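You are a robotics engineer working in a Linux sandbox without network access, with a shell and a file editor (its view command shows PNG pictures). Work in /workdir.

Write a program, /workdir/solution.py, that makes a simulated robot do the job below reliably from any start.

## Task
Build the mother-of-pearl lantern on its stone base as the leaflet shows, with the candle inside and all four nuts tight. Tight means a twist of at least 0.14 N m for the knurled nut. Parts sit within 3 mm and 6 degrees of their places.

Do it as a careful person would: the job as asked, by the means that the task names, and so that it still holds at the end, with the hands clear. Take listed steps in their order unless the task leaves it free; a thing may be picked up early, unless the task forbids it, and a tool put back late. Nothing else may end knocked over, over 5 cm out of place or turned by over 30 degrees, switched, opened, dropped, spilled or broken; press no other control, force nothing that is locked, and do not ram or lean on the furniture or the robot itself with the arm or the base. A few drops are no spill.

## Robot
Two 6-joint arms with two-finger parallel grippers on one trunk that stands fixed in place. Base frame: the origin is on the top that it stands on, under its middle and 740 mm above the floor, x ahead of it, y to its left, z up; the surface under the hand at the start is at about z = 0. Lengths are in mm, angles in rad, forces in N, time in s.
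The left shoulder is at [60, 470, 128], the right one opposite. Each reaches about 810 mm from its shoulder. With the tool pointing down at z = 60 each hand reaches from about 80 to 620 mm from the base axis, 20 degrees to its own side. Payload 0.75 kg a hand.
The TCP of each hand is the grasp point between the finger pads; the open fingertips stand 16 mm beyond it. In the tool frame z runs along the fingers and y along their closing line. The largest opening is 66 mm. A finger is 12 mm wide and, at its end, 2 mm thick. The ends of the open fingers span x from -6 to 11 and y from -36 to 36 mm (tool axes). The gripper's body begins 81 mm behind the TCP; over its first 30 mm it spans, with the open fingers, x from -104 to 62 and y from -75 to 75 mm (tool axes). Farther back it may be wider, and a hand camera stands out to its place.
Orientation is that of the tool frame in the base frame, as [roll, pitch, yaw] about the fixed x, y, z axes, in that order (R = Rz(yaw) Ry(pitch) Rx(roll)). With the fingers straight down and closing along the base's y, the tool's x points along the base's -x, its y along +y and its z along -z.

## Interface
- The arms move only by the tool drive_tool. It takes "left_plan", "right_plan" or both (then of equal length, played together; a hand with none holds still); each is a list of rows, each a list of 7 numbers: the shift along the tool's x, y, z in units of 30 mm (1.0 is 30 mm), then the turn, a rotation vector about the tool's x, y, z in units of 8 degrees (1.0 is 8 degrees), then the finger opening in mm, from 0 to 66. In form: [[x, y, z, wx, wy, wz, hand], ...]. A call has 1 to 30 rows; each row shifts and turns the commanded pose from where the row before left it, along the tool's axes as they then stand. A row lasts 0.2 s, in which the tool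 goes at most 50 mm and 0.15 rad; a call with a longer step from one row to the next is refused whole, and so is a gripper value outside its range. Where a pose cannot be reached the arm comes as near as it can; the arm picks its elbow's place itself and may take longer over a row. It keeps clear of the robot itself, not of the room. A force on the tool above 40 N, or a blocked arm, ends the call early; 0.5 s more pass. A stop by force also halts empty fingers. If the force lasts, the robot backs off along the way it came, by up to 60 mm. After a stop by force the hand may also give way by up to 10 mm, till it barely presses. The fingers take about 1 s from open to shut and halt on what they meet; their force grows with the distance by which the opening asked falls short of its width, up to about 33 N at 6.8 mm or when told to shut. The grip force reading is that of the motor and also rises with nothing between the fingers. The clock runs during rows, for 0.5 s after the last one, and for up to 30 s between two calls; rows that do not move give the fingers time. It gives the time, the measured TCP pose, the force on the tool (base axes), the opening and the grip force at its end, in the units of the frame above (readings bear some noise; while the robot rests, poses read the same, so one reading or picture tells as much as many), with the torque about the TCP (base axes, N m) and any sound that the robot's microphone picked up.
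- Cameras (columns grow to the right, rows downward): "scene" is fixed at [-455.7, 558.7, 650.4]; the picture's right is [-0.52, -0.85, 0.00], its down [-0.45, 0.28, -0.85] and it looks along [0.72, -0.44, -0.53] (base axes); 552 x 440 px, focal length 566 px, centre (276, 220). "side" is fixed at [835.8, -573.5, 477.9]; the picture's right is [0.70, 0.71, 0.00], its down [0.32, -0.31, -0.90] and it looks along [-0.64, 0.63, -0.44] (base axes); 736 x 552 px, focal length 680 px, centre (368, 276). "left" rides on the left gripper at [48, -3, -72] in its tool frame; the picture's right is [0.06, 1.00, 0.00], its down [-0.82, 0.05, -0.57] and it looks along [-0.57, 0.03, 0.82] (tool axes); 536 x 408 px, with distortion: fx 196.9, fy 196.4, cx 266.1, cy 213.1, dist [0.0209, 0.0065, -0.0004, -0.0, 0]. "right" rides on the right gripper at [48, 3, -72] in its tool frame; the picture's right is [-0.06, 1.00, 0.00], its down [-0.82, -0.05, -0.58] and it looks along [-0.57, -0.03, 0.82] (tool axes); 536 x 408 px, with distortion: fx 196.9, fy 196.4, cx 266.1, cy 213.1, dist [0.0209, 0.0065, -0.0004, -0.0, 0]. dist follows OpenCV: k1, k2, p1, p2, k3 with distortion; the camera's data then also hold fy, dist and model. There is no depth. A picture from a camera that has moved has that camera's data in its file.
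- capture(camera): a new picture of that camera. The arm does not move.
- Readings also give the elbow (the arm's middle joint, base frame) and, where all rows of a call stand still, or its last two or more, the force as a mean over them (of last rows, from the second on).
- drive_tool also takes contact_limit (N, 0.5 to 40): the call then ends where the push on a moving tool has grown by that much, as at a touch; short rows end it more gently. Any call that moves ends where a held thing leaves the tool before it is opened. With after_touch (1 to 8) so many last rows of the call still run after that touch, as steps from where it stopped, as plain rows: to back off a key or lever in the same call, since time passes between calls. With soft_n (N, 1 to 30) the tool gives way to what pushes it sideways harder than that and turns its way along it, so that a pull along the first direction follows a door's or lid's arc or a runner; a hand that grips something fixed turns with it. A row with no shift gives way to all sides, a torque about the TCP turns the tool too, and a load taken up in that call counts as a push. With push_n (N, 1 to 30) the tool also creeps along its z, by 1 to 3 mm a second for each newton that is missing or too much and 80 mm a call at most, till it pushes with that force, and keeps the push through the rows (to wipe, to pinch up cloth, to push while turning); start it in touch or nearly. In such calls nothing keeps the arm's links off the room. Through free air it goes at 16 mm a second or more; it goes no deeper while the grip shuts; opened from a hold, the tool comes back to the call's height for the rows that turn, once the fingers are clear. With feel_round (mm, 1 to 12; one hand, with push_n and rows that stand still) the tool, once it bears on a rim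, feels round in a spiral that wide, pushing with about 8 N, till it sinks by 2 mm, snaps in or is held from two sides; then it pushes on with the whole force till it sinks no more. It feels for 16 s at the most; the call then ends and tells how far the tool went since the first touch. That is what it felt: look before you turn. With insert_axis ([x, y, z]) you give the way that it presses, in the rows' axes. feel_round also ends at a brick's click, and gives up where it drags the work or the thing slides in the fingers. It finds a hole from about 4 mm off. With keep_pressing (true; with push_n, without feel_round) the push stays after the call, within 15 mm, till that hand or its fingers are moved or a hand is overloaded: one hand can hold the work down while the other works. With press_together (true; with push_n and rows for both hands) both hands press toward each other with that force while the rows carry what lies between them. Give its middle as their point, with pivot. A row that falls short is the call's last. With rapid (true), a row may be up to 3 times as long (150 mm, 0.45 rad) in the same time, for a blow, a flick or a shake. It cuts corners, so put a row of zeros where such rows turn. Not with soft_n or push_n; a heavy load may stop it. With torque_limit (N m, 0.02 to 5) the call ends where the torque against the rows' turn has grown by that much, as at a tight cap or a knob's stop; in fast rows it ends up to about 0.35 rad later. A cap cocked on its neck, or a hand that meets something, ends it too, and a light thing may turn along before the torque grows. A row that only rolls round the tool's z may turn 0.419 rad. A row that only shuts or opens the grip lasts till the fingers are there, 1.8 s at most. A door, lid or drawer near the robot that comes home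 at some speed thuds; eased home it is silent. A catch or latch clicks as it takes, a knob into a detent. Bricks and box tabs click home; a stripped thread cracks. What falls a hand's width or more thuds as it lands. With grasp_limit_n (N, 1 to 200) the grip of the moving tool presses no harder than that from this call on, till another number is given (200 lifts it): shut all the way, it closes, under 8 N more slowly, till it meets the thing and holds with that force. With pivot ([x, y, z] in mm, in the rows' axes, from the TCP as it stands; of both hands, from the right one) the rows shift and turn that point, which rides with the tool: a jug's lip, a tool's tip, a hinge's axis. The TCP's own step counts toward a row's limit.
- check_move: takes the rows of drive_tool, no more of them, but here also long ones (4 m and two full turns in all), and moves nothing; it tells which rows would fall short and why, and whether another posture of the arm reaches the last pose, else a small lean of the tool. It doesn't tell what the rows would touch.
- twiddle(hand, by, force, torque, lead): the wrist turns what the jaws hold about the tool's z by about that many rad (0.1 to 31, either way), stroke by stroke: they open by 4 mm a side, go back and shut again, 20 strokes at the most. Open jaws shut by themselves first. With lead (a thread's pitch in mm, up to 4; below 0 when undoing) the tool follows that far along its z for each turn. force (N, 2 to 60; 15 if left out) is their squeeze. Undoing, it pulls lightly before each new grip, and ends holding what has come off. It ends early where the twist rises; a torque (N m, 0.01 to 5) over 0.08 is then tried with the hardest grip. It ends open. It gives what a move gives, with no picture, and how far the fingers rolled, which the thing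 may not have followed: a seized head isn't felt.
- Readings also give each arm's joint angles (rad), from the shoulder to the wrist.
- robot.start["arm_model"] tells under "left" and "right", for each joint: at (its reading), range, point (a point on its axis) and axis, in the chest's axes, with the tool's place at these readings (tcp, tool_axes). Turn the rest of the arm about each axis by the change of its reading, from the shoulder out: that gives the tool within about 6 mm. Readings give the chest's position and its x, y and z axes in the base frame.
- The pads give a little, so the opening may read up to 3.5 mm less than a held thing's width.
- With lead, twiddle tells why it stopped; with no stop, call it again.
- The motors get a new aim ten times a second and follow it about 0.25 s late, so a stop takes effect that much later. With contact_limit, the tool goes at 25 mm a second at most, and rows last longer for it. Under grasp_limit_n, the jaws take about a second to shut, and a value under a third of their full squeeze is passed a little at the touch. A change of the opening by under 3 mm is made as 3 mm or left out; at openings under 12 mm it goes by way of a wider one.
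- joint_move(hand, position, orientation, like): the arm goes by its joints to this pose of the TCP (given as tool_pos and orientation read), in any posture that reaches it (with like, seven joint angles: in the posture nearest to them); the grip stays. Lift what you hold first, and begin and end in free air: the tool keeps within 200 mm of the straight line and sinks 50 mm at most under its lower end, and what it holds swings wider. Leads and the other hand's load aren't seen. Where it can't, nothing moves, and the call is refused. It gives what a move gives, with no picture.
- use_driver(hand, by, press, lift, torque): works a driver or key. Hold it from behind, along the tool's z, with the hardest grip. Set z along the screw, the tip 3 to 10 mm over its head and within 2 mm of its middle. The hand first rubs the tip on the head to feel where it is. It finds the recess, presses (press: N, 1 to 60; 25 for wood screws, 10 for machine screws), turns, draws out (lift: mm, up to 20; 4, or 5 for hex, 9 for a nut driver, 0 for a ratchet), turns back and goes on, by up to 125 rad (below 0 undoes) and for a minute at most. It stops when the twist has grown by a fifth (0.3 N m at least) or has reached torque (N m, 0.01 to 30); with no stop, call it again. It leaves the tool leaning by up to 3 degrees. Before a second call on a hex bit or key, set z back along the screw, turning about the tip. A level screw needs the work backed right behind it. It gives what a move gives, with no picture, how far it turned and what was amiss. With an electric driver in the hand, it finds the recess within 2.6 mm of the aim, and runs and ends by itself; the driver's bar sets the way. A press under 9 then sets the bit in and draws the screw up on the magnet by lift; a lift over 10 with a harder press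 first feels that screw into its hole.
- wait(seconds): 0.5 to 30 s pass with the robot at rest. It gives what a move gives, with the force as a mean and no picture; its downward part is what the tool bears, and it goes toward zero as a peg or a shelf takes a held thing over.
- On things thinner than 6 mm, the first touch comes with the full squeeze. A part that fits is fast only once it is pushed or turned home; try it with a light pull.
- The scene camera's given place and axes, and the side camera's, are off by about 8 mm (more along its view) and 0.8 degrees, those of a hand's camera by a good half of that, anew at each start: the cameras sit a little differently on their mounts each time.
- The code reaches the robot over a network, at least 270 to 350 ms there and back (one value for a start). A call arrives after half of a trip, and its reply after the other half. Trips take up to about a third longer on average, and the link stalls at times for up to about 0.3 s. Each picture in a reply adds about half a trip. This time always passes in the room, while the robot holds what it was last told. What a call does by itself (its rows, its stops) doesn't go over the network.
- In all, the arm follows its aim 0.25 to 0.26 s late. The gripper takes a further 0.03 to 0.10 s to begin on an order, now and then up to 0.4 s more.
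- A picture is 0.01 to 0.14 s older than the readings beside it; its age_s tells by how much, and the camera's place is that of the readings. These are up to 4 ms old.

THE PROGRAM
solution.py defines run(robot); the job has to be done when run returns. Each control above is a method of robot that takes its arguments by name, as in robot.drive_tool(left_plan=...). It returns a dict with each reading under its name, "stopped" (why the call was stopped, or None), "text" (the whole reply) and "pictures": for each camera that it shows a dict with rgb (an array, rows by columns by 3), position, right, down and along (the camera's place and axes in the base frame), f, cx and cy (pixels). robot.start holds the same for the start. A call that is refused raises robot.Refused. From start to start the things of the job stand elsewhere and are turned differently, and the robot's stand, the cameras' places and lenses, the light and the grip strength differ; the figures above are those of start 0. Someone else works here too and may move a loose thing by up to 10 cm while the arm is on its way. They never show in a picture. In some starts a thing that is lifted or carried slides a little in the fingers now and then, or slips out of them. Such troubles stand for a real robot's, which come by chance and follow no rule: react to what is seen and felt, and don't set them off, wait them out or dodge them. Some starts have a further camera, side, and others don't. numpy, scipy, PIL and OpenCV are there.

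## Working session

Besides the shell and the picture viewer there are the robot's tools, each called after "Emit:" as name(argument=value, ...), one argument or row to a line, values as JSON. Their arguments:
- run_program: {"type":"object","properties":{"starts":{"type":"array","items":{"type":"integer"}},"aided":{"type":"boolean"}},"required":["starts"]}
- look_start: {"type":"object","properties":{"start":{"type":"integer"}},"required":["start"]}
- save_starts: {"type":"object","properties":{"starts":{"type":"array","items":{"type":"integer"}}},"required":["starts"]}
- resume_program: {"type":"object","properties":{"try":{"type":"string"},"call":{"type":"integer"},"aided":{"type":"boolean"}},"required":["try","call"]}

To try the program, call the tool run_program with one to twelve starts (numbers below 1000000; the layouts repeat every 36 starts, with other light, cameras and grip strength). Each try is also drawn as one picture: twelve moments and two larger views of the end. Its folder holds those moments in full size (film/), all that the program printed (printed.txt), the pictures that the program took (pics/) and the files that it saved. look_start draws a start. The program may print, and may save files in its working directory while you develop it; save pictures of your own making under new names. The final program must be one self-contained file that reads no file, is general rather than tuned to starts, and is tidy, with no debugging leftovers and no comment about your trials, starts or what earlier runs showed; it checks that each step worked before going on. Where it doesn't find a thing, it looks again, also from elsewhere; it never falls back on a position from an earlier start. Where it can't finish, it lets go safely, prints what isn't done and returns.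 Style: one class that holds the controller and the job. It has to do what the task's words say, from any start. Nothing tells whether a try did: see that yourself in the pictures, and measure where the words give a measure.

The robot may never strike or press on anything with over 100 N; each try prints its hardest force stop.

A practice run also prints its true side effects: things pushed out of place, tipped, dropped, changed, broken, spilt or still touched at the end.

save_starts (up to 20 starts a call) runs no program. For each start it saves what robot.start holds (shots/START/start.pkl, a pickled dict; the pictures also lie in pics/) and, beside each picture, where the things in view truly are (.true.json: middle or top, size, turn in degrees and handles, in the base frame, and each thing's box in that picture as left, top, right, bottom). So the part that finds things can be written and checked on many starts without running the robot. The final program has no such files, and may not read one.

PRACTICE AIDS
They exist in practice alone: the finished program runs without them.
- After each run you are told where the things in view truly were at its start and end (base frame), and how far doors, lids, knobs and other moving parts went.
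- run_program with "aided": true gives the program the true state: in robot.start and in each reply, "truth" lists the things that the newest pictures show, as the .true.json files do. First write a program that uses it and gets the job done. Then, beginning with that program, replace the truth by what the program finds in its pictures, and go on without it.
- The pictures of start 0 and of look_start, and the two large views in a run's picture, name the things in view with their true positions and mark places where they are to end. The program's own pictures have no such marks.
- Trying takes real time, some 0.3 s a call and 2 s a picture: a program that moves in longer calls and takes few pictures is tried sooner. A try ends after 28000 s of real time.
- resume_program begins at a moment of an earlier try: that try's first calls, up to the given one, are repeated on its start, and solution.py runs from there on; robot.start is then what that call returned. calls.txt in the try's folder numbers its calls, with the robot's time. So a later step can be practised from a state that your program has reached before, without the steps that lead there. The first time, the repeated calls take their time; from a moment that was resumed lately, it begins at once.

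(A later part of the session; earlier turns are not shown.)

Emit:
run_program(
  starts=[166,168,169,170,171,172,174,175,176,177,178,179],
)

```text
start 166: the program ran to its end; ended at 2536 s after 1209 calls; force stops 0; side effects: none; picture: runs/026_start166/film.png
truly, at the start (base frame, mm): candle cup middle [144.0, 249.0, 10.0], turned 139.0 degrees; pillar candle middle [184.0, 68.0, 20.0], turned 36.0 degrees; corner post middle [256.0, 295.0, 64.0], turned -87.0 degrees; corner post middle [259.0, 241.0, 64.0], turned -87.0 degrees; corner post middle [262.0, 187.0, 64.0], turned -87.0 degrees; corner post middle [265.0, 134.0, 64.0], turned -87.0 degrees; carved panel middle [368.0, 283.0, 25.0], turned 0.0 degrees; carved panel middle [369.0, 237.0, 25.0], turned 0.0 degrees; carved panel middle [369.0, 191.0, 25.0], turned 0.0 degrees; carved panel middle [369.0, 145.0, 25.0], turned 0.0 degrees; shell pane middle [353.0, -175.0, 34.0], turned -3.0 degrees; shell pane middle [350.0, -221.0, 34.0], turned -3.0 degrees; shell pane middle [348.0, -267.0, 34.0], turned -3.0 degrees; shell pane middle [345.0, -312.0, 34.0], turned -3.0 degrees; top frame middle [260.0, -490.0, 19.0], turned -85.0 degrees; copper cowl middle [605.0, 222.0, 26.0], turned 86.0 degrees
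truly, at the end (base frame, mm): candle cup middle [324.0, -58.0, 40.0], turned 118.0 degrees; pillar candle middle [324.0, -58.0, 54.0], turned 40.0 degrees; corner post middle [276.0, -97.0, 83.0], turned 83.0 degrees; corner post middle [363.0, -107.0, 83.0], turned 173.0 degrees; corner post middle [374.0, -19.0, 83.0], turned -96.0 degrees; corner post middle [286.0, -9.0, 83.0], turned -98.0 degrees; carved panel middle [330.0, -15.0, 56.0], turned 174.0 degrees; carved panel middle [319.0, -102.0, 56.0], turned 173.0 degrees; carved panel middle [280.0, -54.0, 56.0], turned -97.0 degrees; carved panel middle [368.0, -64.0, 56.0], turned -97.0 degrees; shell pane middle [330.0, -15.0, 105.0], turned -6.0 degrees; shell pane middle [320.0, -103.0, 105.0], turned -7.0 degrees; shell pane middle [369.0, -64.0, 105.0], turned 83.0 degrees; shell pane middle [280.0, -54.0, 105.0], turned 83.0 degrees; top frame middle [324.0, -58.0, 140.0], turned -6.0 degrees; copper cowl middle [323.0, -58.0, 162.0], turned 49.0 degrees
1 35.8 [-8.8, -12.3, -7.9] twist -0.02 
1180   tight at 0.9, twist 0.263 base (325.3 -59.9 0.0 | 0.0 0.0 -6.9)
1181 TAKE cowl 1 left tilt 24 [608. 217.   0.] seat None q [-0.41  0.67  1.23 -0.05  0.85  0.14] cost 0.0 drop 0
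1187 confirm 0.654602873201199 0.654602873201199
1189 take miss [-1.2  0.7 -0.4] [-0.1 -0.4 -0. ] share 0.59
1190 gripped 16.8 of 18.4 30.3
1192 held (2.0 -0.1 -0.9 | 0.1 -1.9 -0.0) share 0.52
1192 LEAVE cowl 1 left tilt 22 [325. -60. 138.] seat 0 q [-1.09  0.59  0.9  -0.02  1.3   0.07] cost 0.0 drop 0
1197   to 12.4: (0.9 -1.6 9.5 | -0.3 1.0 -0.0) share 0.47 (0.3 -0.0 -0.3 | -0.0 -0.7 0.0)
1199   to 12.4: (-0.5 0.5 12.3 | 0.2 0.2 0.1) share 0.47 (0.0 0.0 -0.1 | 0.0 -0.2 0.0)
1201   to 2.4: (0.4 -0.8 2.5 | -0.1 -0.1 0.1) share 0.50 (0.0 -0.0 -0.0 | 0.0 -0.0 0.0)
1203   to -2.0: (-0.3 -0.0 0.3 | 0.1 -0.3 0.1) share 0.49 (0.0 -0.0 0.0 | 0.0 -0.0 0.0)
1206 left (-0.4 -0.4 -0.0 | -0.1 0.1 -0.0) share 0.56
The lantern is built and its nuts are tight.
calls 1209 cpu 151

start 168: the program ran to its end; ended at 2139 s after 1058 calls; force stops 0; side effects: none; picture: runs/026_start168/film.png
truly, at the start (base frame, mm): candle cup middle [480.0, 296.0, 10.0], turned -68.0 degrees; pillar candle middle [331.0, 516.0, 20.0], turned -89.0 degrees; corner post middle [177.0, 327.0, 64.0], turned -64.0 degrees; corner post middle [200.0, 278.0, 64.0], turned -64.0 degrees; corner post middle [224.0, 229.0, 64.0], turned -64.0 degrees; corner post middle [247.0, 181.0, 64.0], turned -64.0 degrees; carved panel middle [362.0, 294.0, 25.0], turned -3.0 degrees; carved panel middle [360.0, 248.0, 25.0], turned -3.0 degrees; carved panel middle [357.0, 202.0, 25.0], turned -3.0 degrees; carved panel middle [355.0, 156.0, 25.0], turned -3.0 degrees; shell pane middle [381.0, -124.0, 34.0], turned 3.0 degrees; shell pane middle [384.0, -170.0, 34.0], turned 3.0 degrees; shell pane middle [386.0, -216.0, 34.0], turned 3.0 degrees; shell pane middle [388.0, -262.0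, 34.0], turned 3.0 degrees; top frame middle [434.0, -437.0, 19.0], turned -88.0 degrees; copper cowl middle [422.0, 421.0, 26.0], turned 27.0 degrees
truly, at the end (base frame, mm): candle cup middle [331.0, 0.0, 40.0], turned -129.0 degrees; pillar candle middle [331.0, 0.0, 54.0], turned -180.0 degrees; corner post middle [375.0, -45.0, 83.0], turned -91.0 degrees; corner post middle [376.0, 44.0, 83.0], turned -91.0 degrees; corner post middle [286.0, -44.0, 83.0], turned -89.0 degrees; corner post middle [287.0, 45.0, 83.0], turned 1.0 degrees; carved panel middle [332.0, 44.0, 56.0], turned -1.0 degrees; carved panel middle [286.0, 0.0, 56.0], turned -91.0 degrees; carved panel middle [375.0, 0.0, 56.0], turned -91.0 degrees; carved panel middle [330.0, -44.0, 56.0], turned 179.0 degrees; shell pane middle [331.0, 45.0, 105.0], turned 179.0 degrees; shell pane middle [375.0, 0.0, 105.0], turned 89.0 degrees; shell pane middle [331.0, -44.0, 105.0], turned -1.0 degrees; shell pane middle [287.0, 1.0, 105.0], turned 89.0 degrees; top frame middle [331.0, 0.0, 140.0], turned -1.0 degrees; copper cowl middle [331.0, 1.0, 162.0], turned -19.0 degrees
wist 0.24 
1028   roll -2.05 -> -2.066 20.4 [7.8, 10.2, 7.2] twist 0.27 
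1030   roll -2.70 -> -2.693 35.6 [2.7, 1.9, 0.5] twist 0.02 
1031   tight at 0.7, twist 0.257 base (331.0 1.1 0.0 | 0.0 0.0 -0.4)
1032 TAKE cowl 1 left tilt 12 [419. 423.   0.] seat None q [-0.12  0.06  2.15 -0.04  0.7   0.1 ] cost 0.0 drop 0
1038 confirm 0.7216366462300076 0.7216366462300076
1040 take miss [0.  0.3 0.8] [0.  0.4 0. ] share 0.69
1041 gripped 16.7 of 18.4 33.1
1043 held (-0.2 -0.0 -1.3 | 0.0 0.3 -0.0) share 0.60
1043 LEAVE cowl 1 left tilt 12 [331.   1. 138.] seat 0 q [-1.05  0.5   1.01 -0.    1.4  -0.08] cost 0.0 drop 0
1049   to 12.4: (-0.6 0.1 10.5 | 0.1 -0.1 0.0) share 0.58 (-0.0 -0.0 0.0 | -0.0 0.1 0.0)
1051   to 2.4: (0.2 0.3 2.6 | 0.1 -0.3 -0.0) share 0.56 (-0.0 -0.0 0.1 | -0.0 0.1 -0.0)
1053   to -2.0: (0.0 0.2 0.2 | 0.0 -0.4 -0.0) share 0.57 (-0.0 -0.0 0.1 | -0.1 0.1 -0.0)
1056 left (-0.0 0.1 -0.4 | -0.0 0.0 -0.0) share 0.64
The lantern is built and its nuts are tight.
calls 1058 cpu 117

start 169: the program ran to its end; ended at 2088 s after 1003 calls; force stops 0; side effects: none; picture: runs/026_start169/film.png
truly, at the start (base frame, mm): candle cup middle [321.0, 352.0, 10.0], turned -12.0 degrees; pillar candle middle [188.0, 208.0, 20.0], turned 2.0 degrees; corner post middle [99.0, 107.0, 64.0], turned -60.0 degrees; corner post middle [126.0, 60.0, 64.0], turned -60.0 degrees; corner post middle [153.0, 13.0, 64.0], turned -60.0 degrees; corner post middle [181.0, -33.0, 64.0], turned -60.0 degrees; carved panel middle [287.0, 160.0, 25.0], turned 10.0 degrees; carved panel middle [295.0, 114.0, 25.0], turned 10.0 degrees; carved panel middle [304.0, 69.0, 25.0], turned 10.0 degrees; carved panel middle [312.0, 24.0, 25.0], turned 10.0 degrees; shell pane middle [358.0, -247.0, 34.0], turned 13.0 degrees; shell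 pane middle [368.0, -292.0, 34.0], turned 13.0 degrees; shell pane middle [378.0, -336.0, 34.0], turned 13.0 degrees; shell pane middle [388.0, -381.0, 34.0], turned 13.0 degrees; top frame middle [282.0, -528.0, 19.0], turned -62.0 degrees; copper cowl middle [160.0, 344.0, 26.0], turned 96.0 degrees
truly, at the end (base frame, mm): candle cup middle [322.0, -106.0, 40.0], turned -56.0 degrees; pillar candle middle [321.0, -106.0, 54.0], turned -30.0 degrees; corner post middle [365.0, -153.0, 83.0], turned 176.0 degrees; corner post middle [277.0, -148.0, 83.0], turned 177.0 degrees; corner post middle [281.0, -60.0, 83.0], turned 177.0 degrees; corner post middle [369.0, -64.0, 83.0], turned -3.0 degrees; carved panel middle [325.0, -62.0, 56.0], turned -2.0 degrees; carved panel middle [321.0, -150.0, 56.0], turned -3.0 degrees; carved panel middle [367.0, -108.0, 56.0], turned 87.0 degrees; carved panel middle [279.0, -103.0, 56.0], turned 87.0 degrees; shell pane middle [326.0, -62.0, 105.0], turned -3.0 degrees; shell pane middle [321.0, -150.0, 105.0], turned -3.0 degrees; shell pane middle [367.0, -109.0, 105.0], turned 87.0 degrees; shell pane middle [279.0, -104.0, 105.0], turned 87.0 degrees; top frame middle [323.0, -106.0, 140.0], turned -3.0 degrees; copper cowl middle [322.0, -106.0, 162.0], turned 19.0 degrees
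0 0.2 -0.1) share 0.56 (-0.1 0.0 0.2 | 0.0 -0.1 -0.1)
 974   to -1.5: (0.1 -0.9 0.3 | 0.1 0.6 -0.1) share 0.58 (-0.0 0.0 0.2 | 0.1 -0.5 -0.1)
 977 left (0.2 -1.0 0.0 | 0.0 0.0 -0.0) share 0.64
 977 TAKE cowl 1 right tilt 0 [ 59. -80.   0.] seat None q [ 1.58  0.26  1.86 -0.04  1.08  0.02] cost 0.0 drop 0
 984 confirm 0.6072196070515888 0.6072196070515888
 986 take miss [-0.3  1.2 -0.8] [-0.  -0.  -0.1] share 0.59
 987 gripped 16.4 of 18.4 29.9
 989 held (-0.1 -0.1 -0.5 | -0.1 -0.2 -0.0) share 0.65
 989 LEAVE cowl 1 right tilt -0 [ 329. -103.  138.] seat 0 q [ 0.94  0.34  1.25 -0.04  1.61 -0.05] cost 0.0 drop 0
 994   to 12.4: (0.6 -0.3 11.4 | 0.1 0.1 0.0) share 0.55 (0.1 0.0 -0.0 | 0.0 -0.2 -0.0)
 996   to 2.4: (-0.1 0.4 4.9 | -0.0 0.2 0.0) share 0.58 (0.1 -0.0 -0.0 | 0.0 -0.2 -0.1)
 998   to -2.0: (-0.1 0.6 0.2 | -0.0 0.1 0.0) share 0.50 (0.0 -0.0 -0.2 | 0.0 -0.2 -0.0)
1001 left (-0.3 0.9 -0.1 | 0.2 0.2 -0.1) share 0.48
The lantern is built and its nuts are tight.
calls 1003 cpu 124

start 170: the program ran to its end; ended at 2376 s after 1153 calls; force stops 0; side effects: none; picture: runs/026_start170/film.png
truly, at the start (base frame, mm): candle cup middle [205.0, 328.0, 10.0], turned 111.0 degrees; pillar candle middle [528.0, 214.0, 20.0], turned -82.0 degrees; corner post middle [237.0, 194.0, 64.0], turned -97.0 degrees; corner post middle [230.0, 141.0, 64.0], turned -97.0 degrees; corner post middle [223.0, 87.0, 64.0], turned -97.0 degrees; corner post middle [216.0, 34.0, 64.0], turned -97.0 degrees; carved panel middle [382.0, 164.0, 25.0], turned -9.0 degrees; carved panel middle [375.0, 119.0, 25.0], turned -9.0 degrees; carved panel middle [368.0, 73.0, 25.0], turned -9.0 degrees; carved panel middle [361.0, 28.0, 25.0], turned -9.0 degrees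; shell pane middle [421.0, -268.0, 34.0], turned -13.0 degrees; shell pane middle [410.0, -312.0, 34.0], turned -13.0 degrees; shell pane middle [400.0, -357.0, 34.0], turned -13.0 degrees; shell pane middle [389.0, -402.0, 34.0], turned -13.0 degrees; top frame middle [318.0, -536.0, 19.0], turned -95.0 degrees; copper cowl middle [393.0, 297.0, 26.0], turned 106.0 degrees
truly, at the end (base frame, mm): candle cup middle [327.0, -112.0, 40.0], turned 41.0 degrees; pillar candle middle [327.0, -113.0, 54.0], turned -119.0 degrees; corner post middle [377.0, -72.0, 83.0], turned -96.0 degrees; corner post middle [290.0, -63.0, 83.0], turned -97.0 degrees; corner post middle [367.0, -160.0, 83.0], turned 174.0 degrees; corner post middle [279.0, -151.0, 83.0], turned 174.0 degrees; carved panel middle [372.0, -117.0, 56.0], turned -97.0 degrees; carved panel middle [324.0, -155.0, 56.0], turned 174.0 degrees; carved panel middle [334.0, -68.0, 56.0], turned -6.0 degrees; carved panel middle [285.0, -107.0, 56.0], turned 83.0 degrees; shell pane middle [333.0, -68.0, 105.0], turned -6.0 degrees; shell pane middle [324.0, -156.0, 105.0], turned -6.0 degrees; shell pane middle [372.0, -117.0, 105.0], turned 83.0 degrees; shell pane middle [284.0, -108.0, 105.0], turned 83.0 degrees; top frame middle [329.0, -111.0, 140.0], turned -5.0 degrees; copper cowl middle [329.0, -112.0, 162.0], turned 40.0 degrees
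4 0.2 0.1) share 0.66 (0.1 0.0 0.1 | -0.0 -0.2 -0.0)
1125   to -1.5: (0.4 -1.3 -1.1 | -0.2 0.4 -0.0) share 0.65 (0.1 -0.0 0.1 | 0.2 -0.4 -0.0)
1128 left (0.1 -1.8 0.0 | 0.0 0.0 -0.0) share 0.70
1128 TAKE cowl 1 right tilt 0 [138. -81.   0.] seat None q [ 1.38  0.28  1.83 -0.02  1.04  0.04] cost 0.0 drop 0
1134 confirm 0.6629111545000654 0.6629111545000654
1136 take miss [-1.5 -0.1 -0.9] [ 0.   0.2 -0.1] share 0.61
1137 gripped 16.8 of 18.4 27.0
1139 held (1.6 -0.1 0.3 | -0.2 0.3 -0.0) share 0.67
1139 LEAVE cowl 1 right tilt 0 [ 331. -111.  138.] seat 0 q [ 0.93  0.32  1.28 -0.03  1.55 -0.03] cost 0.0 drop 0
1144   to 12.4: (-0.1 -0.3 15.0 | -0.0 -0.1 -0.1) share 0.56 (0.0 -0.0 -0.1 | -0.0 -0.1 0.0)
1146   to 2.4: (-0.2 -0.5 2.1 | 0.1 0.4 -0.0) share 0.52 (0.2 0.0 -0.3 | 0.0 -0.3 0.1)
1148   to -2.0: (-0.1 -0.3 -0.0 | 0.2 0.1 0.3) share 0.49 (0.1 0.0 -0.4 | 0.1 -0.4 0.1)
1151 left (-0.3 -0.2 0.0 | 0.2 0.3 -0.1) share 0.51
The lantern is built and its nuts are tight.
calls 1153 cpu 141

start 171: the program ran to its end; ended at 2297 s after 1095 calls; force stops 0; side effects: none; picture: runs/026_start171/film.png
truly, at the start (base frame, mm): candle cup middle [348.0, 396.0, 10.0], turned -27.0 degrees; pillar candle middle [385.0, 475.0, 20.0], turned 13.0 degrees; corner post middle [217.0, 342.0, 64.0], turned -85.0 degrees; corner post middle [221.0, 288.0, 64.0], turned -85.0 degrees; corner post middle [225.0, 234.0, 64.0], turned -85.0 degrees; corner post middle [230.0, 180.0, 64.0], turned -85.0 degrees; carved panel middle [325.0, 266.0, 25.0], turned 22.0 degrees; carved panel middle [342.0, 223.0, 25.0], turned 22.0 degrees; carved panel middle [359.0, 181.0, 25.0], turned 22.0 degrees; carved panel middle [377.0, 138.0, 25.0], turned 22.0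 degrees; shell pane middle [401.0, -165.0, 34.0], turned 9.0 degrees; shell pane middle [408.0, -211.0, 34.0], turned 9.0 degrees; shell pane middle [415.0, -256.0, 34.0], turned 9.0 degrees; shell pane middle [422.0, -302.0, 34.0], turned 9.0 degrees; top frame middle [233.0, -380.0, 19.0], turned -86.0 degrees; copper cowl middle [503.0, 304.0, 26.0], turned 42.0 degrees
truly, at the end (base frame, mm): candle cup middle [328.0, 1.0, 40.0], turned -104.0 degrees; pillar candle middle [328.0, 1.0, 54.0], turned -78.0 degrees; corner post middle [372.0, -44.0, 83.0], turned 89.0 degrees; corner post middle [284.0, -42.0, 83.0], turned -91.0 degrees; corner post middle [373.0, 45.0, 83.0], turned -1.0 degrees; corner post middle [286.0, 46.0, 83.0], turned 0.0 degrees; carved panel middle [330.0, 45.0, 56.0], turned -1.0 degrees; carved panel middle [284.0, 2.0, 56.0], turned -91.0 degrees; carved panel middle [373.0, 1.0, 56.0], turned -91.0 degrees; carved panel middle [329.0, -43.0, 56.0], turned -1.0 degrees; shell pane middle [330.0, 46.0, 105.0], turned -1.0 degrees; shell pane middle [373.0, 1.0, 105.0], turned 89.0 degrees; shell pane middle [328.0, -44.0, 105.0], turned -2.0 degrees; shell pane middle [285.0, 2.0, 105.0], turned 89.0 degrees; top frame middle [329.0, 1.0, 140.0], turned -1.0 degrees; copper cowl middle [329.0, 1.0, 162.0], turned 6.0 degrees
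ist 0.27 
1068   roll -2.70 -> -2.693 35.7 [-1.2, 0.0, -0.1] twist -0.02 
1069   tight at 0.1, twist 0.254 base (333.2 1.1 0.0 | 0.0 0.0 -1.0)
1070 TAKE cowl 1 left tilt 12 [508. 302.   0.] seat None q [-0.36  0.39  1.67 -0.01  0.9   0.18] cost 0.0 drop 0
1073 confirm 0.6974498834280666 0.6974498834280666
1075 take miss [ 0.6 -0.8  2.3] [ 0.1  0.9 -0.1] share 0.63
1077 take miss [-0.1 -0.3 -0.8] [ 0.1 -0.4 -0.1] share 0.64
1078 gripped 16.8 of 18.4 25.6
1080 held (-0.1 0.1 1.2 | -0.2 0.4 -0.0) share 0.63
1080 LEAVE cowl 1 left tilt 12 [333.   1. 138.] seat 0 q [-1.06  0.51  1.    0.03  1.44 -0.  ] cost 0.0 drop 0
1085   to 12.4: (-0.1 -0.3 11.9 | -0.1 0.1 0.2) share 0.55 (-0.0 0.0 0.0 | 0.0 -0.0 0.1)
1087   to 2.4: (-0.0 -0.4 2.4 | -0.1 -0.1 0.2) share 0.56 (0.0 0.0 0.1 | 0.0 0.1 0.1)
1089   to -2.0: (0.3 -0.4 -0.2 | -0.1 -0.3 0.2) share 0.55 (0.0 0.1 0.1 | 0.0 0.1 0.1)
1092 left (0.1 -0.4 -0.6 | -0.0 0.2 0.0) share 0.62
The lantern is built and its nuts are tight.
calls 1095 cpu 137

start 172: the program ran to its end; ended at 2283 s after 1086 calls; force stops 0; side effects: none; picture: runs/026_start172/film.png
truly, at the start (base frame, mm): candle cup middle [74.0, 233.0, 10.0], turned 86.0 degrees; pillar candle middle [145.0, 150.0, 20.0], turned -116.0 degrees; corner post middle [219.0, 288.0, 64.0], turned -86.0 degrees; corner post middle [223.0, 235.0, 64.0], turned -86.0 degrees; corner post middle [227.0, 181.0, 64.0], turned -86.0 degrees; corner post middle [231.0, 127.0, 64.0], turned -86.0 degrees; carved panel middle [339.0, 208.0, 25.0], turned 3.0 degrees; carved panel middle [342.0, 162.0, 25.0], turned 3.0 degrees; carved panel middle [344.0, 116.0, 25.0], turned 3.0 degrees; carved panel middle [347.0, 70.0, 25.0], turned 3.0 degrees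; shell pane middle [362.0, -218.0, 34.0], turned -14.0 degrees; shell pane middle [351.0, -262.0, 34.0], turned -14.0 degrees; shell pane middle [339.0, -307.0, 34.0], turned -14.0 degrees; shell pane middle [328.0, -351.0, 34.0], turned -14.0 degrees; top frame middle [373.0, -505.0, 19.0], turned -64.0 degrees; copper cowl middle [434.0, 417.0, 26.0], turned -95.0 degrees
truly, at the end (base frame, mm): candle cup middle [276.0, -67.0, 40.0], turned 87.0 degrees; pillar candle middle [276.0, -68.0, 54.0], turned 95.0 degrees; corner post middle [321.0, -108.0, 83.0], turned -88.0 degrees; corner post middle [233.0, -112.0, 83.0], turned -87.0 degrees; corner post middle [317.0, -20.0, 83.0], turned -88.0 degrees; corner post middle [229.0, -24.0, 83.0], turned -86.0 degrees; carved panel middle [273.0, -22.0, 56.0], turned -178.0 degrees; carved panel middle [231.0, -69.0, 56.0], turned 92.0 degrees; carved panel middle [277.0, -110.0, 56.0], turned 2.0 degrees; carved panel middle [319.0, -64.0, 56.0], turned 92.0 degrees; shell pane middle [274.0, -22.0, 105.0], turned 2.0 degrees; shell pane middle [276.0, -111.0, 105.0], turned 2.0 degrees; shell pane middle [319.0, -64.0, 105.0], turned 92.0 degrees; shell pane middle [231.0, -69.0, 105.0], turned 92.0 degrees; top frame middle [275.0, -66.0, 140.0], turned 2.0 degrees; copper cowl middle [274.0, -66.0, 162.0], turned -138.0 degrees
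6 [-10.1, -19.2, -8.9] twist -0.02 
1056   tight at 0.4, twist 0.274 base (278.2 -68.1 0.0 | 0.0 0.0 91.9)
1057 TAKE cowl 1 left tilt 24 [443. 414.   0.] seat None q [-0.07  0.08  2.2  -0.31  0.56  0.82] cost 0.1 drop 0
1063 confirm 0.7006553173573142 0.7006553173573142
1065 take miss [-0.7 -0.7  0. ] [-0.3 -0.2 -0.2] share 0.59
1066 gripped 16.9 of 18.4 28.0
1068 held (1.1 0.1 -2.0 | -0.0 -1.1 -0.0) share 0.47
1068 LEAVE cowl 1 left tilt 23 [278. -68. 138.] seat 0 q [-1.19  0.53  1.02  0.03  1.24  0.15] cost 0.0 drop 0
1074   to 12.4: (-0.3 -2.8 10.0 | -0.2 0.6 -0.2) share 0.46 (0.1 0.1 -0.1 | 0.1 -0.3 0.0)
1076   to 12.4: (0.2 1.0 12.5 | 0.1 0.4 -0.1) share 0.46 (0.1 0.0 -0.1 | 0.0 -0.3 -0.0)
1078   to 2.4: (-0.0 0.7 3.0 | 0.3 0.0 -0.0) share 0.46 (0.0 0.0 -0.0 | 0.1 -0.0 -0.0)
1080   to -2.0: (-0.1 -0.7 0.1 | -0.1 -0.2 -0.0) share 0.47 (-0.0 0.1 0.0 | 0.1 0.1 -0.1)
1083 left (-0.2 -0.8 -0.0 | -0.1 0.1 -0.1) share 0.57
The lantern is built and its nuts are tight.
calls 1086 cpu 127

start 174: the program ran to its end; ended at 2393 s after 1136 calls; force stops 0; side effects: none; picture: runs/026_start174/film.png
truly, at the start (base frame, mm): candle cup middle [504.0, 355.0, 10.0], turned -73.0 degrees; pillar candle middle [170.0, 37.0, 20.0], turned -100.0 degrees; corner post middle [247.0, 220.0, 64.0], turned -81.0 degrees; corner post middle [256.0, 167.0, 64.0], turned -81.0 degrees; corner post middle [265.0, 113.0, 64.0], turned -81.0 degrees; corner post middle [273.0, 60.0, 64.0], turned -81.0 degrees; carved panel middle [451.0, 223.0, 25.0], turned -2.0 degrees; carved panel middle [449.0, 177.0, 25.0], turned -2.0 degrees; carved panel middle [447.0, 132.0, 25.0], turned -2.0 degrees; carved panel middle [445.0, 86.0, 25.0], turned -2.0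 degrees; shell pane middle [383.0, -229.0, 34.0], turned 9.0 degrees; shell pane middle [391.0, -274.0, 34.0], turned 9.0 degrees; shell pane middle [398.0, -320.0, 34.0], turned 9.0 degrees; shell pane middle [406.0, -365.0, 34.0], turned 9.0 degrees; top frame middle [303.0, -504.0, 19.0], turned -75.0 degrees; copper cowl middle [271.0, 437.0, 26.0], turned -52.0 degrees
truly, at the end (base frame, mm): candle cup middle [325.0, -108.0, 40.0], turned -151.0 degrees; pillar candle middle [325.0, -108.0, 54.0], turned -88.0 degrees; corner post middle [372.0, -65.0, 83.0], turned -92.0 degrees; corner post middle [280.0, -149.0, 83.0], turned -93.0 degrees; corner post middle [284.0, -61.0, 83.0], turned -92.0 degrees; corner post middle [368.0, -154.0, 83.0], turned 177.0 degrees; carved panel middle [369.0, -110.0, 56.0], turned 88.0 degrees; carved panel middle [325.0, -151.0, 56.0], turned 177.0 degrees; carved panel middle [328.0, -63.0, 56.0], turned -3.0 degrees; carved panel middle [282.0, -106.0, 56.0], turned -93.0 degrees; shell pane middle [328.0, -63.0, 105.0], turned -3.0 degrees; shell pane middle [324.0, -151.0, 105.0], turned -3.0 degrees; shell pane middle [369.0, -109.0, 105.0], turned 88.0 degrees; shell pane middle [282.0, -105.0, 105.0], turned 87.0 degrees; top frame middle [326.0, -107.0, 140.0], turned -3.0 degrees; copper cowl middle [326.0, -108.0, 162.0], turned -145.0 degrees
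0.3 -0.1) share 0.69 (-0.0 0.0 0.0 | 0.0 -0.1 0.0)
1107   to -1.5: (-0.2 -0.0 -0.3 | 0.2 0.2 -0.1) share 0.68 (-0.0 -0.0 0.1 | -0.0 -0.1 -0.0)
1110 left (-0.4 -0.2 0.0 | 0.0 0.0 0.0) share 0.73
1110 TAKE cowl 1 right tilt 0 [160.   0.   0.] seat None q [ 1.37  0.53  1.42 -0.02  1.2   0.08] cost 0.0 drop 0
1117 confirm 0.6892040819986621 0.6892040819986621
1119 take miss [ 0.3  0.9 -1.5] [-0.1  0.1 -0.4] share 0.66
1120 gripped 16.8 of 18.4 32.5
1122 held (-0.6 -0.1 1.1 | 0.0 -0.0 -0.0) share 0.70
1122 LEAVE cowl 1 right tilt -0 [ 327. -108.  138.] seat 0 q [ 0.95  0.32  1.28 -0.02  1.54 -0.03] cost 0.0 drop 0
1127   to 12.4: (1.0 0.1 10.5 | 0.1 0.0 0.1) share 0.62 (-0.0 -0.0 -0.0 | 0.0 0.0 -0.1)
1129   to 2.4: (-0.8 0.2 1.3 | 0.0 0.1 0.0) share 0.60 (0.1 -0.0 -0.1 | 0.0 -0.1 -0.1)
1131   to -2.0: (-0.9 0.1 -0.3 | 0.1 0.2 -0.0) share 0.52 (0.0 -0.0 -0.2 | 0.1 -0.5 -0.2)
1134 left (-0.9 0.1 -0.2 | -0.0 0.1 -0.2) share 0.54
The lantern is built and its nuts are tight.
calls 1136 cpu 130

start 175: the program ran to its end; ended at 2202 s after 1098 calls; force stops 0; side effects: none; picture: runs/026_start175/film.png
truly, at the start (base frame, mm): candle cup middle [221.0, 371.0, 10.0], turned 142.0 degrees; pillar candle middle [551.0, 226.0, 20.0], turned -12.0 degrees; corner post middle [205.0, 232.0, 64.0], turned -92.0 degrees; corner post middle [203.0, 178.0, 64.0], turned -92.0 degrees; corner post middle [201.0, 125.0, 64.0], turned -92.0 degrees; corner post middle [199.0, 71.0, 64.0], turned -92.0 degrees; carved panel middle [311.0, 267.0, 25.0], turned -6.0 degrees; carved panel middle [306.0, 221.0, 25.0], turned -6.0 degrees; carved panel middle [301.0, 175.0, 25.0], turned -6.0 degrees; carved panel middle [295.0, 130.0, 25.0], turned -6.0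 degrees; shell pane middle [315.0, -171.0, 34.0], turned -2.0 degrees; shell pane middle [314.0, -217.0, 34.0], turned -2.0 degrees; shell pane middle [312.0, -263.0, 34.0], turned -2.0 degrees; shell pane middle [311.0, -309.0, 34.0], turned -2.0 degrees; top frame middle [356.0, -424.0, 19.0], turned -92.0 degrees; copper cowl middle [508.0, 377.0, 26.0], turned -156.0 degrees
truly, at the end (base frame, mm): pillar candle middle [282.0, -59.0, 54.0], turned -168.0 degrees; corner post middle [234.0, -99.0, 83.0], turned -96.0 degrees; corner post middle [330.0, -19.0, 83.0], turned -96.0 degrees; corner post middle [242.0, -11.0, 83.0], turned -94.0 degrees; corner post middle [321.0, -108.0, 83.0], turned 175.0 degrees; carved panel middle [287.0, -15.0, 56.0], turned 175.0 degrees; carved panel middle [238.0, -55.0, 56.0], turned 85.0 degrees; carved panel middle [278.0, -104.0, 56.0], turned -5.0 degrees; carved panel middle [326.0, -64.0, 56.0], turned 84.0 degrees; shell pane middle [287.0, -15.0, 105.0], turned -5.0 degrees; shell pane middle [277.0, -103.0, 105.0], turned -6.0 degrees; shell pane middle [326.0, -64.0, 105.0], turned 84.0 degrees; shell pane middle [238.0, -55.0, 105.0], turned 85.0 degrees; top frame middle [282.0, -59.0, 140.0], turned -6.0 degrees; copper cowl middle [283.0, -60.0, 162.0], turned 153.0 degrees; knurled nut middle [233.0, -99.0, 155.0], turned -161.0 degrees
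 -> -2.691 35.6 [2.9, 3.9, 0.2] twist -0.01 
1068   tight at 0.8, twist 0.244 base (284.6 -60.6 0.0 | 0.0 0.0 -6.1)
1069 TAKE cowl 1 left tilt 24 [513. 374.   0.] seat None q [-0.2   0.25  1.94 -0.03  0.56  0.08] cost 0.0 drop 0
1075 confirm 0.7050493114568608 0.7050493114568608
1077 take miss [-1.3 -0.5 -0.4] [0.1 0.  0.1] share 0.61
1078 gripped 16.5 of 18.4 23.2
1080 held (2.5 -0.1 -1.0 | -0.1 -0.3 0.0) share 0.50
1080 LEAVE cowl 1 left tilt 24 [285. -61. 138.] seat 0 q [-1.17  0.49  1.07  0.02  1.19 -0.05] cost 0.0 drop 0
1086   to 12.4: (1.7 -1.9 8.8 | -0.1 0.6 -0.1) share 0.48 (0.1 0.0 -0.1 | -0.0 -0.2 0.1)
1088   to 12.4: (-0.3 0.9 12.1 | 0.1 0.0 -0.1) share 0.52 (0.0 -0.0 -0.0 | 0.1 -0.0 0.0)
1090   to 2.4: (0.4 0.8 3.1 | 0.2 -0.3 -0.0) share 0.49 (-0.0 -0.0 -0.0 | 0.1 0.0 0.1)
1092   to -2.0: (1.6 0.2 -0.2 | 0.1 -0.0 -0.1) share 0.46 (0.0 -0.0 -0.0 | 0.0 -0.4 0.1)
1095 left (0.3 0.0 0.6 | 0.0 0.3 0.1) share 0.51
The lantern is built and its nuts are tight.
calls 1098 cpu 115

start 176: the program ran to its end; ended at 2220 s after 1036 calls; force stops 0; side effects: none; picture: runs/026_start176/film.png
truly, at the start (base frame, mm): candle cup middle [603.0, 268.0, 10.0], turned 113.0 degrees; pillar candle middle [153.0, 236.0, 20.0], turned 91.0 degrees; corner post middle [287.0, 334.0, 64.0], turned -104.0 degrees; corner post middle [274.0, 282.0, 64.0], turned -104.0 degrees; corner post middle [261.0, 230.0, 64.0], turned -104.0 degrees; corner post middle [248.0, 177.0, 64.0], turned -104.0 degrees; carved panel middle [392.0, 274.0, 25.0], turned -4.0 degrees; carved panel middle [388.0, 228.0, 25.0], turned -4.0 degrees; carved panel middle [385.0, 182.0, 25.0], turned -4.0 degrees; carved panel middle [381.0, 136.0, 25.0], turned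 -4.0 degrees; shell pane middle [395.0, -166.0, 34.0], turned -26.0 degrees; shell pane middle [374.0, -207.0, 34.0], turned -26.0 degrees; shell pane middle [354.0, -249.0, 34.0], turned -26.0 degrees; shell pane middle [334.0, -290.0, 34.0], turned -26.0 degrees; top frame middle [415.0, -444.0, 19.0], turned -97.0 degrees; copper cowl middle [249.0, 473.0, 26.0], turned -56.0 degrees
truly, at the end (base frame, mm): candle cup middle [330.0, -4.0, 40.0], turned -122.0 degrees; pillar candle middle [329.0, -4.0, 54.0], turned 163.0 degrees; corner post middle [289.0, 43.0, 83.0], turned 177.0 degrees; corner post middle [377.0, 38.0, 83.0], turned -93.0 degrees; corner post middle [285.0, -46.0, 83.0], turned 177.0 degrees; corner post middle [373.0, -50.0, 83.0], turned -93.0 degrees; carved panel middle [334.0, 40.0, 56.0], turned -3.0 degrees; carved panel middle [287.0, -1.0, 56.0], turned -93.0 degrees; carved panel middle [375.0, -6.0, 56.0], turned -93.0 degrees; carved panel middle [329.0, -48.0, 56.0], turned 177.0 degrees; shell pane middle [333.0, 40.0, 105.0], turned -3.0 degrees; shell pane middle [374.0, -5.0, 105.0], turned 87.0 degrees; shell pane middle [329.0, -47.0, 105.0], turned -3.0 degrees; shell pane middle [288.0, -1.0, 105.0], turned 87.0 degrees; top frame middle [331.0, -4.0, 140.0], turned -2.0 degrees; copper cowl middle [332.0, -4.0, 162.0], turned -58.0 degrees
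 twist 0.26 
1008   roll -2.27 -> -2.297 20.6 [4.3, -5.9, 3.7] twist 0.29 
1010   roll -2.70 -> -2.690 35.8 [-9.4, 13.1, -8.4] twist -0.02 
1011   tight at 0.1, twist 0.264 base (332.0 -5.9 0.0 | 0.0 0.0 -3.2)
1012 TAKE cowl 1 left tilt 12 [255. 473.   0.] seat None q [ 0.24 -0.39  2.62 -0.26  0.9   1.41] cost 0.4 drop 0
1015 confirm 0.7039554311806627 0.7039554311806627
1017 take miss [ 0.7  0.3 -0.5] [-0.2  0.3 -0.2] share 0.67
1018 gripped 16.6 of 18.4 28.0
1020 held (-0.1 0.1 -0.0 | 0.1 0.2 -0.0) share 0.59
1020 LEAVE cowl 1 left tilt 12 [332.  -6. 138.] seat 0 q [-1.04  0.54  0.94  0.    1.49  0.02] cost 0.0 drop 0
1026   to 12.4: (0.6 -0.9 9.0 | -0.2 0.3 0.1) share 0.55 (-0.0 0.0 0.1 | 0.0 0.0 0.0)
1028   to 2.4: (0.1 0.4 0.2 | 0.1 0.2 -0.1) share 0.55 (-0.1 0.0 0.1 | 0.0 0.3 0.1)
1030   to -2.0: (0.7 0.5 -0.0 | 0.1 -0.4 0.3) share 0.55 (-0.0 0.0 0.1 | 0.0 0.1 0.1)
1033 left (0.5 0.4 -0.3 | -0.0 0.0 0.1) share 0.60
The lantern is built and its nuts are tight.
calls 1036 cpu 128

start 177: the program ran to its end; ended at 2281 s after 1096 calls; force stops 0; side effects: none; picture: runs/026_start177/film.png
truly, at the start (base frame, mm): candle cup middle [135.0, 355.0, 10.0], turned -97.0 degrees; pillar candle middle [147.0, 25.0, 20.0], turned -95.0 degrees; corner post middle [246.0, 254.0, 64.0], turned -89.0 degrees; corner post middle [246.0, 200.0, 64.0], turned -89.0 degrees; corner post middle [247.0, 146.0, 64.0], turned -89.0 degrees; corner post middle [248.0, 92.0, 64.0], turned -89.0 degrees; carved panel middle [389.0, 198.0, 25.0], turned -8.0 degrees; carved panel middle [383.0, 152.0, 25.0], turned -8.0 degrees; carved panel middle [377.0, 107.0, 25.0], turned -8.0 degrees; carved panel middle [371.0, 61.0, 25.0], turned -8.0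 degrees; shell pane middle [396.0, -270.0, 34.0], turned -6.0 degrees; shell pane middle [391.0, -316.0, 34.0], turned -6.0 degrees; shell pane middle [386.0, -361.0, 34.0], turned -6.0 degrees; shell pane middle [380.0, -407.0, 34.0], turned -6.0 degrees; top frame middle [284.0, -546.0, 19.0], turned -115.0 degrees; copper cowl middle [441.0, 347.0, 26.0], turned 43.0 degrees
truly, at the end (base frame, mm): candle cup middle [325.0, -104.0, 40.0], turned -114.0 degrees; pillar candle middle [325.0, -105.0, 54.0], turned -81.0 degrees; corner post middle [369.0, -60.0, 83.0], turned 180.0 degrees; corner post middle [280.0, -148.0, 83.0], turned -179.0 degrees; corner post middle [281.0, -60.0, 83.0], turned -90.0 degrees; corner post middle [368.0, -149.0, 83.0], turned 180.0 degrees; carved panel middle [325.0, -60.0, 56.0], turned 179.0 degrees; carved panel middle [325.0, -149.0, 56.0], turned 180.0 degrees; carved panel middle [281.0, -105.0, 56.0], turned -91.0 degrees; shell pane middle [325.0, -60.0, 105.0], turned 0.0 degrees; shell pane middle [324.0, -149.0, 105.0], turned 0.0 degrees; shell pane middle [368.0, -104.0, 105.0], turned 89.0 degrees; shell pane middle [280.0, -104.0, 105.0], turned 89.0 degrees; top frame middle [325.0, -104.0, 140.0], turned 0.0 degrees; copper cowl middle [326.0, -105.0, 162.0], turned -33.0 degrees; knurled nut middle [369.0, -61.0, 155.0], turned -12.0 degrees
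 0.1 | -0.0 -0.4 -0.0)
1067 left (0.7 -0.1 0.0 | 0.0 0.0 0.0) share 0.72
1067 TAKE cowl 1 right tilt 0 [180.  -1.   0.] seat None q [ 1.34  0.53  1.41 -0.01  1.17  0.02] cost 0.0 drop 0
1073 confirm 0.6659748553343624 0.6659748553343624
1075 take miss [-0.9  0.5 -2.2] [ 0.1  0.  -0.1] share 0.62
1077 take miss [ 0.1 -0.5  2.5] [ 0.1 -0.1 -0.2] share 0.62
1079 take miss [-0.9 -0.8 -1. ] [-0.2 -0.2  0. ] share 0.63
1080 gripped 16.5 of 18.4 32.6
1082 held (0.6 -0.0 1.6 | -0.1 0.2 0.1) share 0.69
1082 LEAVE cowl 1 right tilt 0 [ 326. -106.  138.] seat 0 q [ 0.96  0.31  1.29 -0.01  1.51 -0.08] cost 0.0 drop 0
1087   to 12.4: (0.1 -0.3 14.1 | -0.0 0.1 0.2) share 0.55 (0.1 0.0 -0.1 | 0.0 -0.2 0.0)
1089   to 2.4: (-0.1 -1.1 2.1 | -0.0 0.0 -0.1) share 0.56 (0.1 0.0 0.1 | 0.0 -0.0 -0.1)
1091   to -2.0: (-0.2 -1.0 -0.4 | -0.0 0.0 -0.2) share 0.50 (-0.0 -0.0 -0.1 | 0.0 -0.1 -0.2)
1094 left (-0.2 -1.0 -0.4 | -0.0 0.2 0.0) share 0.52
The lantern is built and its nuts are tight.
calls 1096 cpu 128

start 178: the program ran to its end; ended at 1104 s after 519 calls; force stops 0; side effects: none; picture: runs/026_start178/film.png
truly, at the start (base frame, mm): candle cup middle [298.0, 160.0, 10.0], turned 172.0 degrees; pillar candle middle [544.0, 232.0, 20.0], turned 22.0 degrees; corner post middle [141.0, 156.0, 64.0], turned -75.0 degrees; corner post middle [155.0, 104.0, 64.0], turned -75.0 degrees; corner post middle [169.0, 52.0, 64.0], turned -75.0 degrees; corner post middle [182.0, -1.0, 64.0], turned -75.0 degrees; carved panel middle [413.0, 166.0, 25.0], turned 5.0 degrees; carved panel middle [417.0, 120.0, 25.0], turned 5.0 degrees; carved panel middle [422.0, 74.0, 25.0], turned 5.0 degrees; carved panel middle [426.0, 29.0, 25.0], turned 5.0 degrees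; shell pane middle [432.0, -262.0, 34.0], turned -6.0 degrees; shell pane middle [427.0, -308.0, 34.0], turned -6.0 degrees; shell pane middle [423.0, -354.0, 34.0], turned -6.0 degrees; shell pane middle [418.0, -400.0, 34.0], turned -6.0 degrees; top frame middle [377.0, -566.0, 19.0], turned -99.0 degrees; copper cowl middle [174.0, 319.0, 26.0], turned -135.0 degrees
truly, at the end (base frame, mm): candle cup middle [330.0, -101.0, 40.0], turned -158.0 degrees; pillar candle middle [330.0, -100.0, 54.0], turned 98.0 degrees; corner post middle [374.0, -56.0, 83.0], turned -89.0 degrees; corner post middle [374.0, -144.0, 83.0], turned -179.0 degrees; corner post middle [286.0, -145.0, 83.0], turned 180.0 degrees; corner post middle [286.0, -57.0, 83.0], turned 180.0 degrees; carved panel middle [329.0, -144.0, 56.0], turned -180.0 degrees; carved panel middle [286.0, -100.0, 56.0], turned -90.0 degrees; carved panel middle [330.0, -56.0, 56.0], turned 0.0 degrees; carved panel middle [426.0, 29.0, 25.0], turned 6.0 degrees; shell pane middle [432.0, -262.0, 34.0], turned -6.0 degrees; shell pane middle [427.0, -308.0, 34.0], turned -6.0 degrees; shell pane middle [423.0, -354.0, 34.0], turned -6.0 degrees; shell pane middle [418.0, -400.0, 34.0], turned -6.0 degrees; top frame middle [377.0, -566.0, 19.0], turned -99.0 degrees; copper cowl middle [174.0, 319.0, 26.0], turned -135.0 degrees
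TROUBLE no hand can bring a panel to its place
Setback: no hand can bring a panel to its place.
 515 TROUBLE no hand can bring a panel to its place
Setback: no hand can bring a panel to its place.
 515 TROUBLE no hand can bring a panel to its place
Setback: no hand can bring a panel to its place.
 515 TROUBLE no hand can bring a panel to its place
Setback: no hand can bring a panel to its place.
 515 TROUBLE no hand can bring a panel to its place
Setback: no hand can bring a panel to its place.
 515 TROUBLE no hand can bring a panel to its place
Setback: no hand can bring a panel to its place.
 515 TROUBLE no hand can bring a panel to its place
Setback: no hand can bring a panel to its place.
 515 TROUBLE no hand can bring a panel to its place
Setback: no hand can bring a panel to its place.
 515 TROUBLE no hand can bring a panel to its place
Setback: no hand can bring a panel to its place.
Not in place: panel, pane, pane, pane, pane, frame, nut, nut, nut, nut, cowl.
calls 519 cpu 94

start 179: the program ran to its end; ended at 2429 s after 1158 calls; force stops 0; side effects: none; picture: runs/026_start179/film.png
truly, at the start (base frame, mm): candle cup middle [213.0, 31.0, 10.0], turned -177.0 degrees; pillar candle middle [480.0, 247.0, 20.0], turned 105.0 degrees; corner post middle [278.0, 321.0, 64.0], turned -87.0 degrees; corner post middle [281.0, 267.0, 64.0], turned -87.0 degrees; corner post middle [284.0, 213.0, 64.0], turned -87.0 degrees; corner post middle [287.0, 159.0, 64.0], turned -87.0 degrees; carved panel middle [396.0, 293.0, 25.0], turned -1.0 degrees; carved panel middle [395.0, 247.0, 25.0], turned -1.0 degrees; carved panel middle [394.0, 201.0, 25.0], turned -1.0 degrees; carved panel middle [393.0, 155.0, 25.0], turned -1.0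 degrees; shell pane middle [367.0, -215.0, 34.0], turned 10.0 degrees; shell pane middle [375.0, -260.0, 34.0], turned 10.0 degrees; shell pane middle [382.0, -306.0, 34.0], turned 10.0 degrees; shell pane middle [390.0, -351.0, 34.0], turned 10.0 degrees; top frame middle [325.0, -478.0, 19.0], turned -105.0 degrees; copper cowl middle [70.0, 133.0, 26.0], turned 176.0 degrees
truly, at the end (base frame, mm): candle cup middle [323.0, -55.0, 40.0], turned 169.0 degrees; pillar candle middle [322.0, -54.0, 54.0], turned 45.0 degrees; corner post middle [280.0, -98.0, 83.0], turned -180.0 degrees; corner post middle [368.0, -98.0, 83.0], turned 180.0 degrees; corner post middle [368.0, -10.0, 83.0], turned -90.0 degrees; corner post middle [280.0, -10.0, 83.0], turned -90.0 degrees; carved panel middle [324.0, -10.0, 56.0], turned -180.0 degrees; carved panel middle [280.0, -55.0, 56.0], turned -90.0 degrees; carved panel middle [325.0, -98.0, 56.0], turned -180.0 degrees; carved panel middle [368.0, -54.0, 56.0], turned 90.0 degrees; shell pane middle [324.0, -9.0, 105.0], turned 0.0 degrees; shell pane middle [325.0, -98.0, 105.0], turned 0.0 degrees; shell pane middle [368.0, -53.0, 105.0], turned 90.0 degrees; shell pane middle [280.0, -54.0, 105.0], turned 90.0 degrees; top frame middle [324.0, -54.0, 140.0], turned 0.0 degrees; copper cowl middle [325.0, -53.0, 162.0], turned 146.0 degrees
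 
1132   roll -2.55 -> -2.574 20.6 [-7.9, -12.3, -1.4] twist 0.31 
1134   roll -2.70 -> -2.691 35.5 [6.7, 11.0, 5.2] twist 0.01 
1135   tight at 0.6, twist 0.283 base (317.7 -53.3 0.0 | 0.0 0.0 0.3)
1136 TAKE cowl 1 right tilt 12 [ 62. 134.   0.] seat None q [ 1.6   0.84  0.86 -0.08  1.21  0.03] cost 0.0 drop 0
1139 confirm 0.6104990285700868 0.6104990285700868
1141 take miss [-0.3  0.2  0.1] [ 0.3  0.2 -0.1] share 0.59
1142 gripped 16.5 of 18.4 32.7
1144 held (0.4 0.0 -1.0 | -0.2 0.5 0.0) share 0.61
1144 LEAVE cowl 1 right tilt 13 [318. -53. 138.] seat 0 q [ 1.04  0.31  1.31 -0.07  1.28  0.  ] cost 0.0 drop 0
1149   to 12.4: (0.8 0.7 14.7 | 0.2 -0.3 0.1) share 0.51 (-0.1 -0.0 0.1 | -0.0 0.1 0.0)
1151   to 2.4: (1.4 -0.2 4.2 | 0.1 -0.7 -0.2) share 0.51 (-0.2 0.0 0.2 | -0.0 0.4 -0.0)
1153   to -2.0: (1.7 -0.2 -0.3 | 0.1 -0.1 -0.1) share 0.54 (0.2 0.0 -0.1 | 0.0 -0.2 -0.1)
1156 left (1.5 -0.3 -0.5 | 0.3 0.2 0.1) share 0.57
The lantern is built and its nuts are tight.
calls 1158 cpu 147
```

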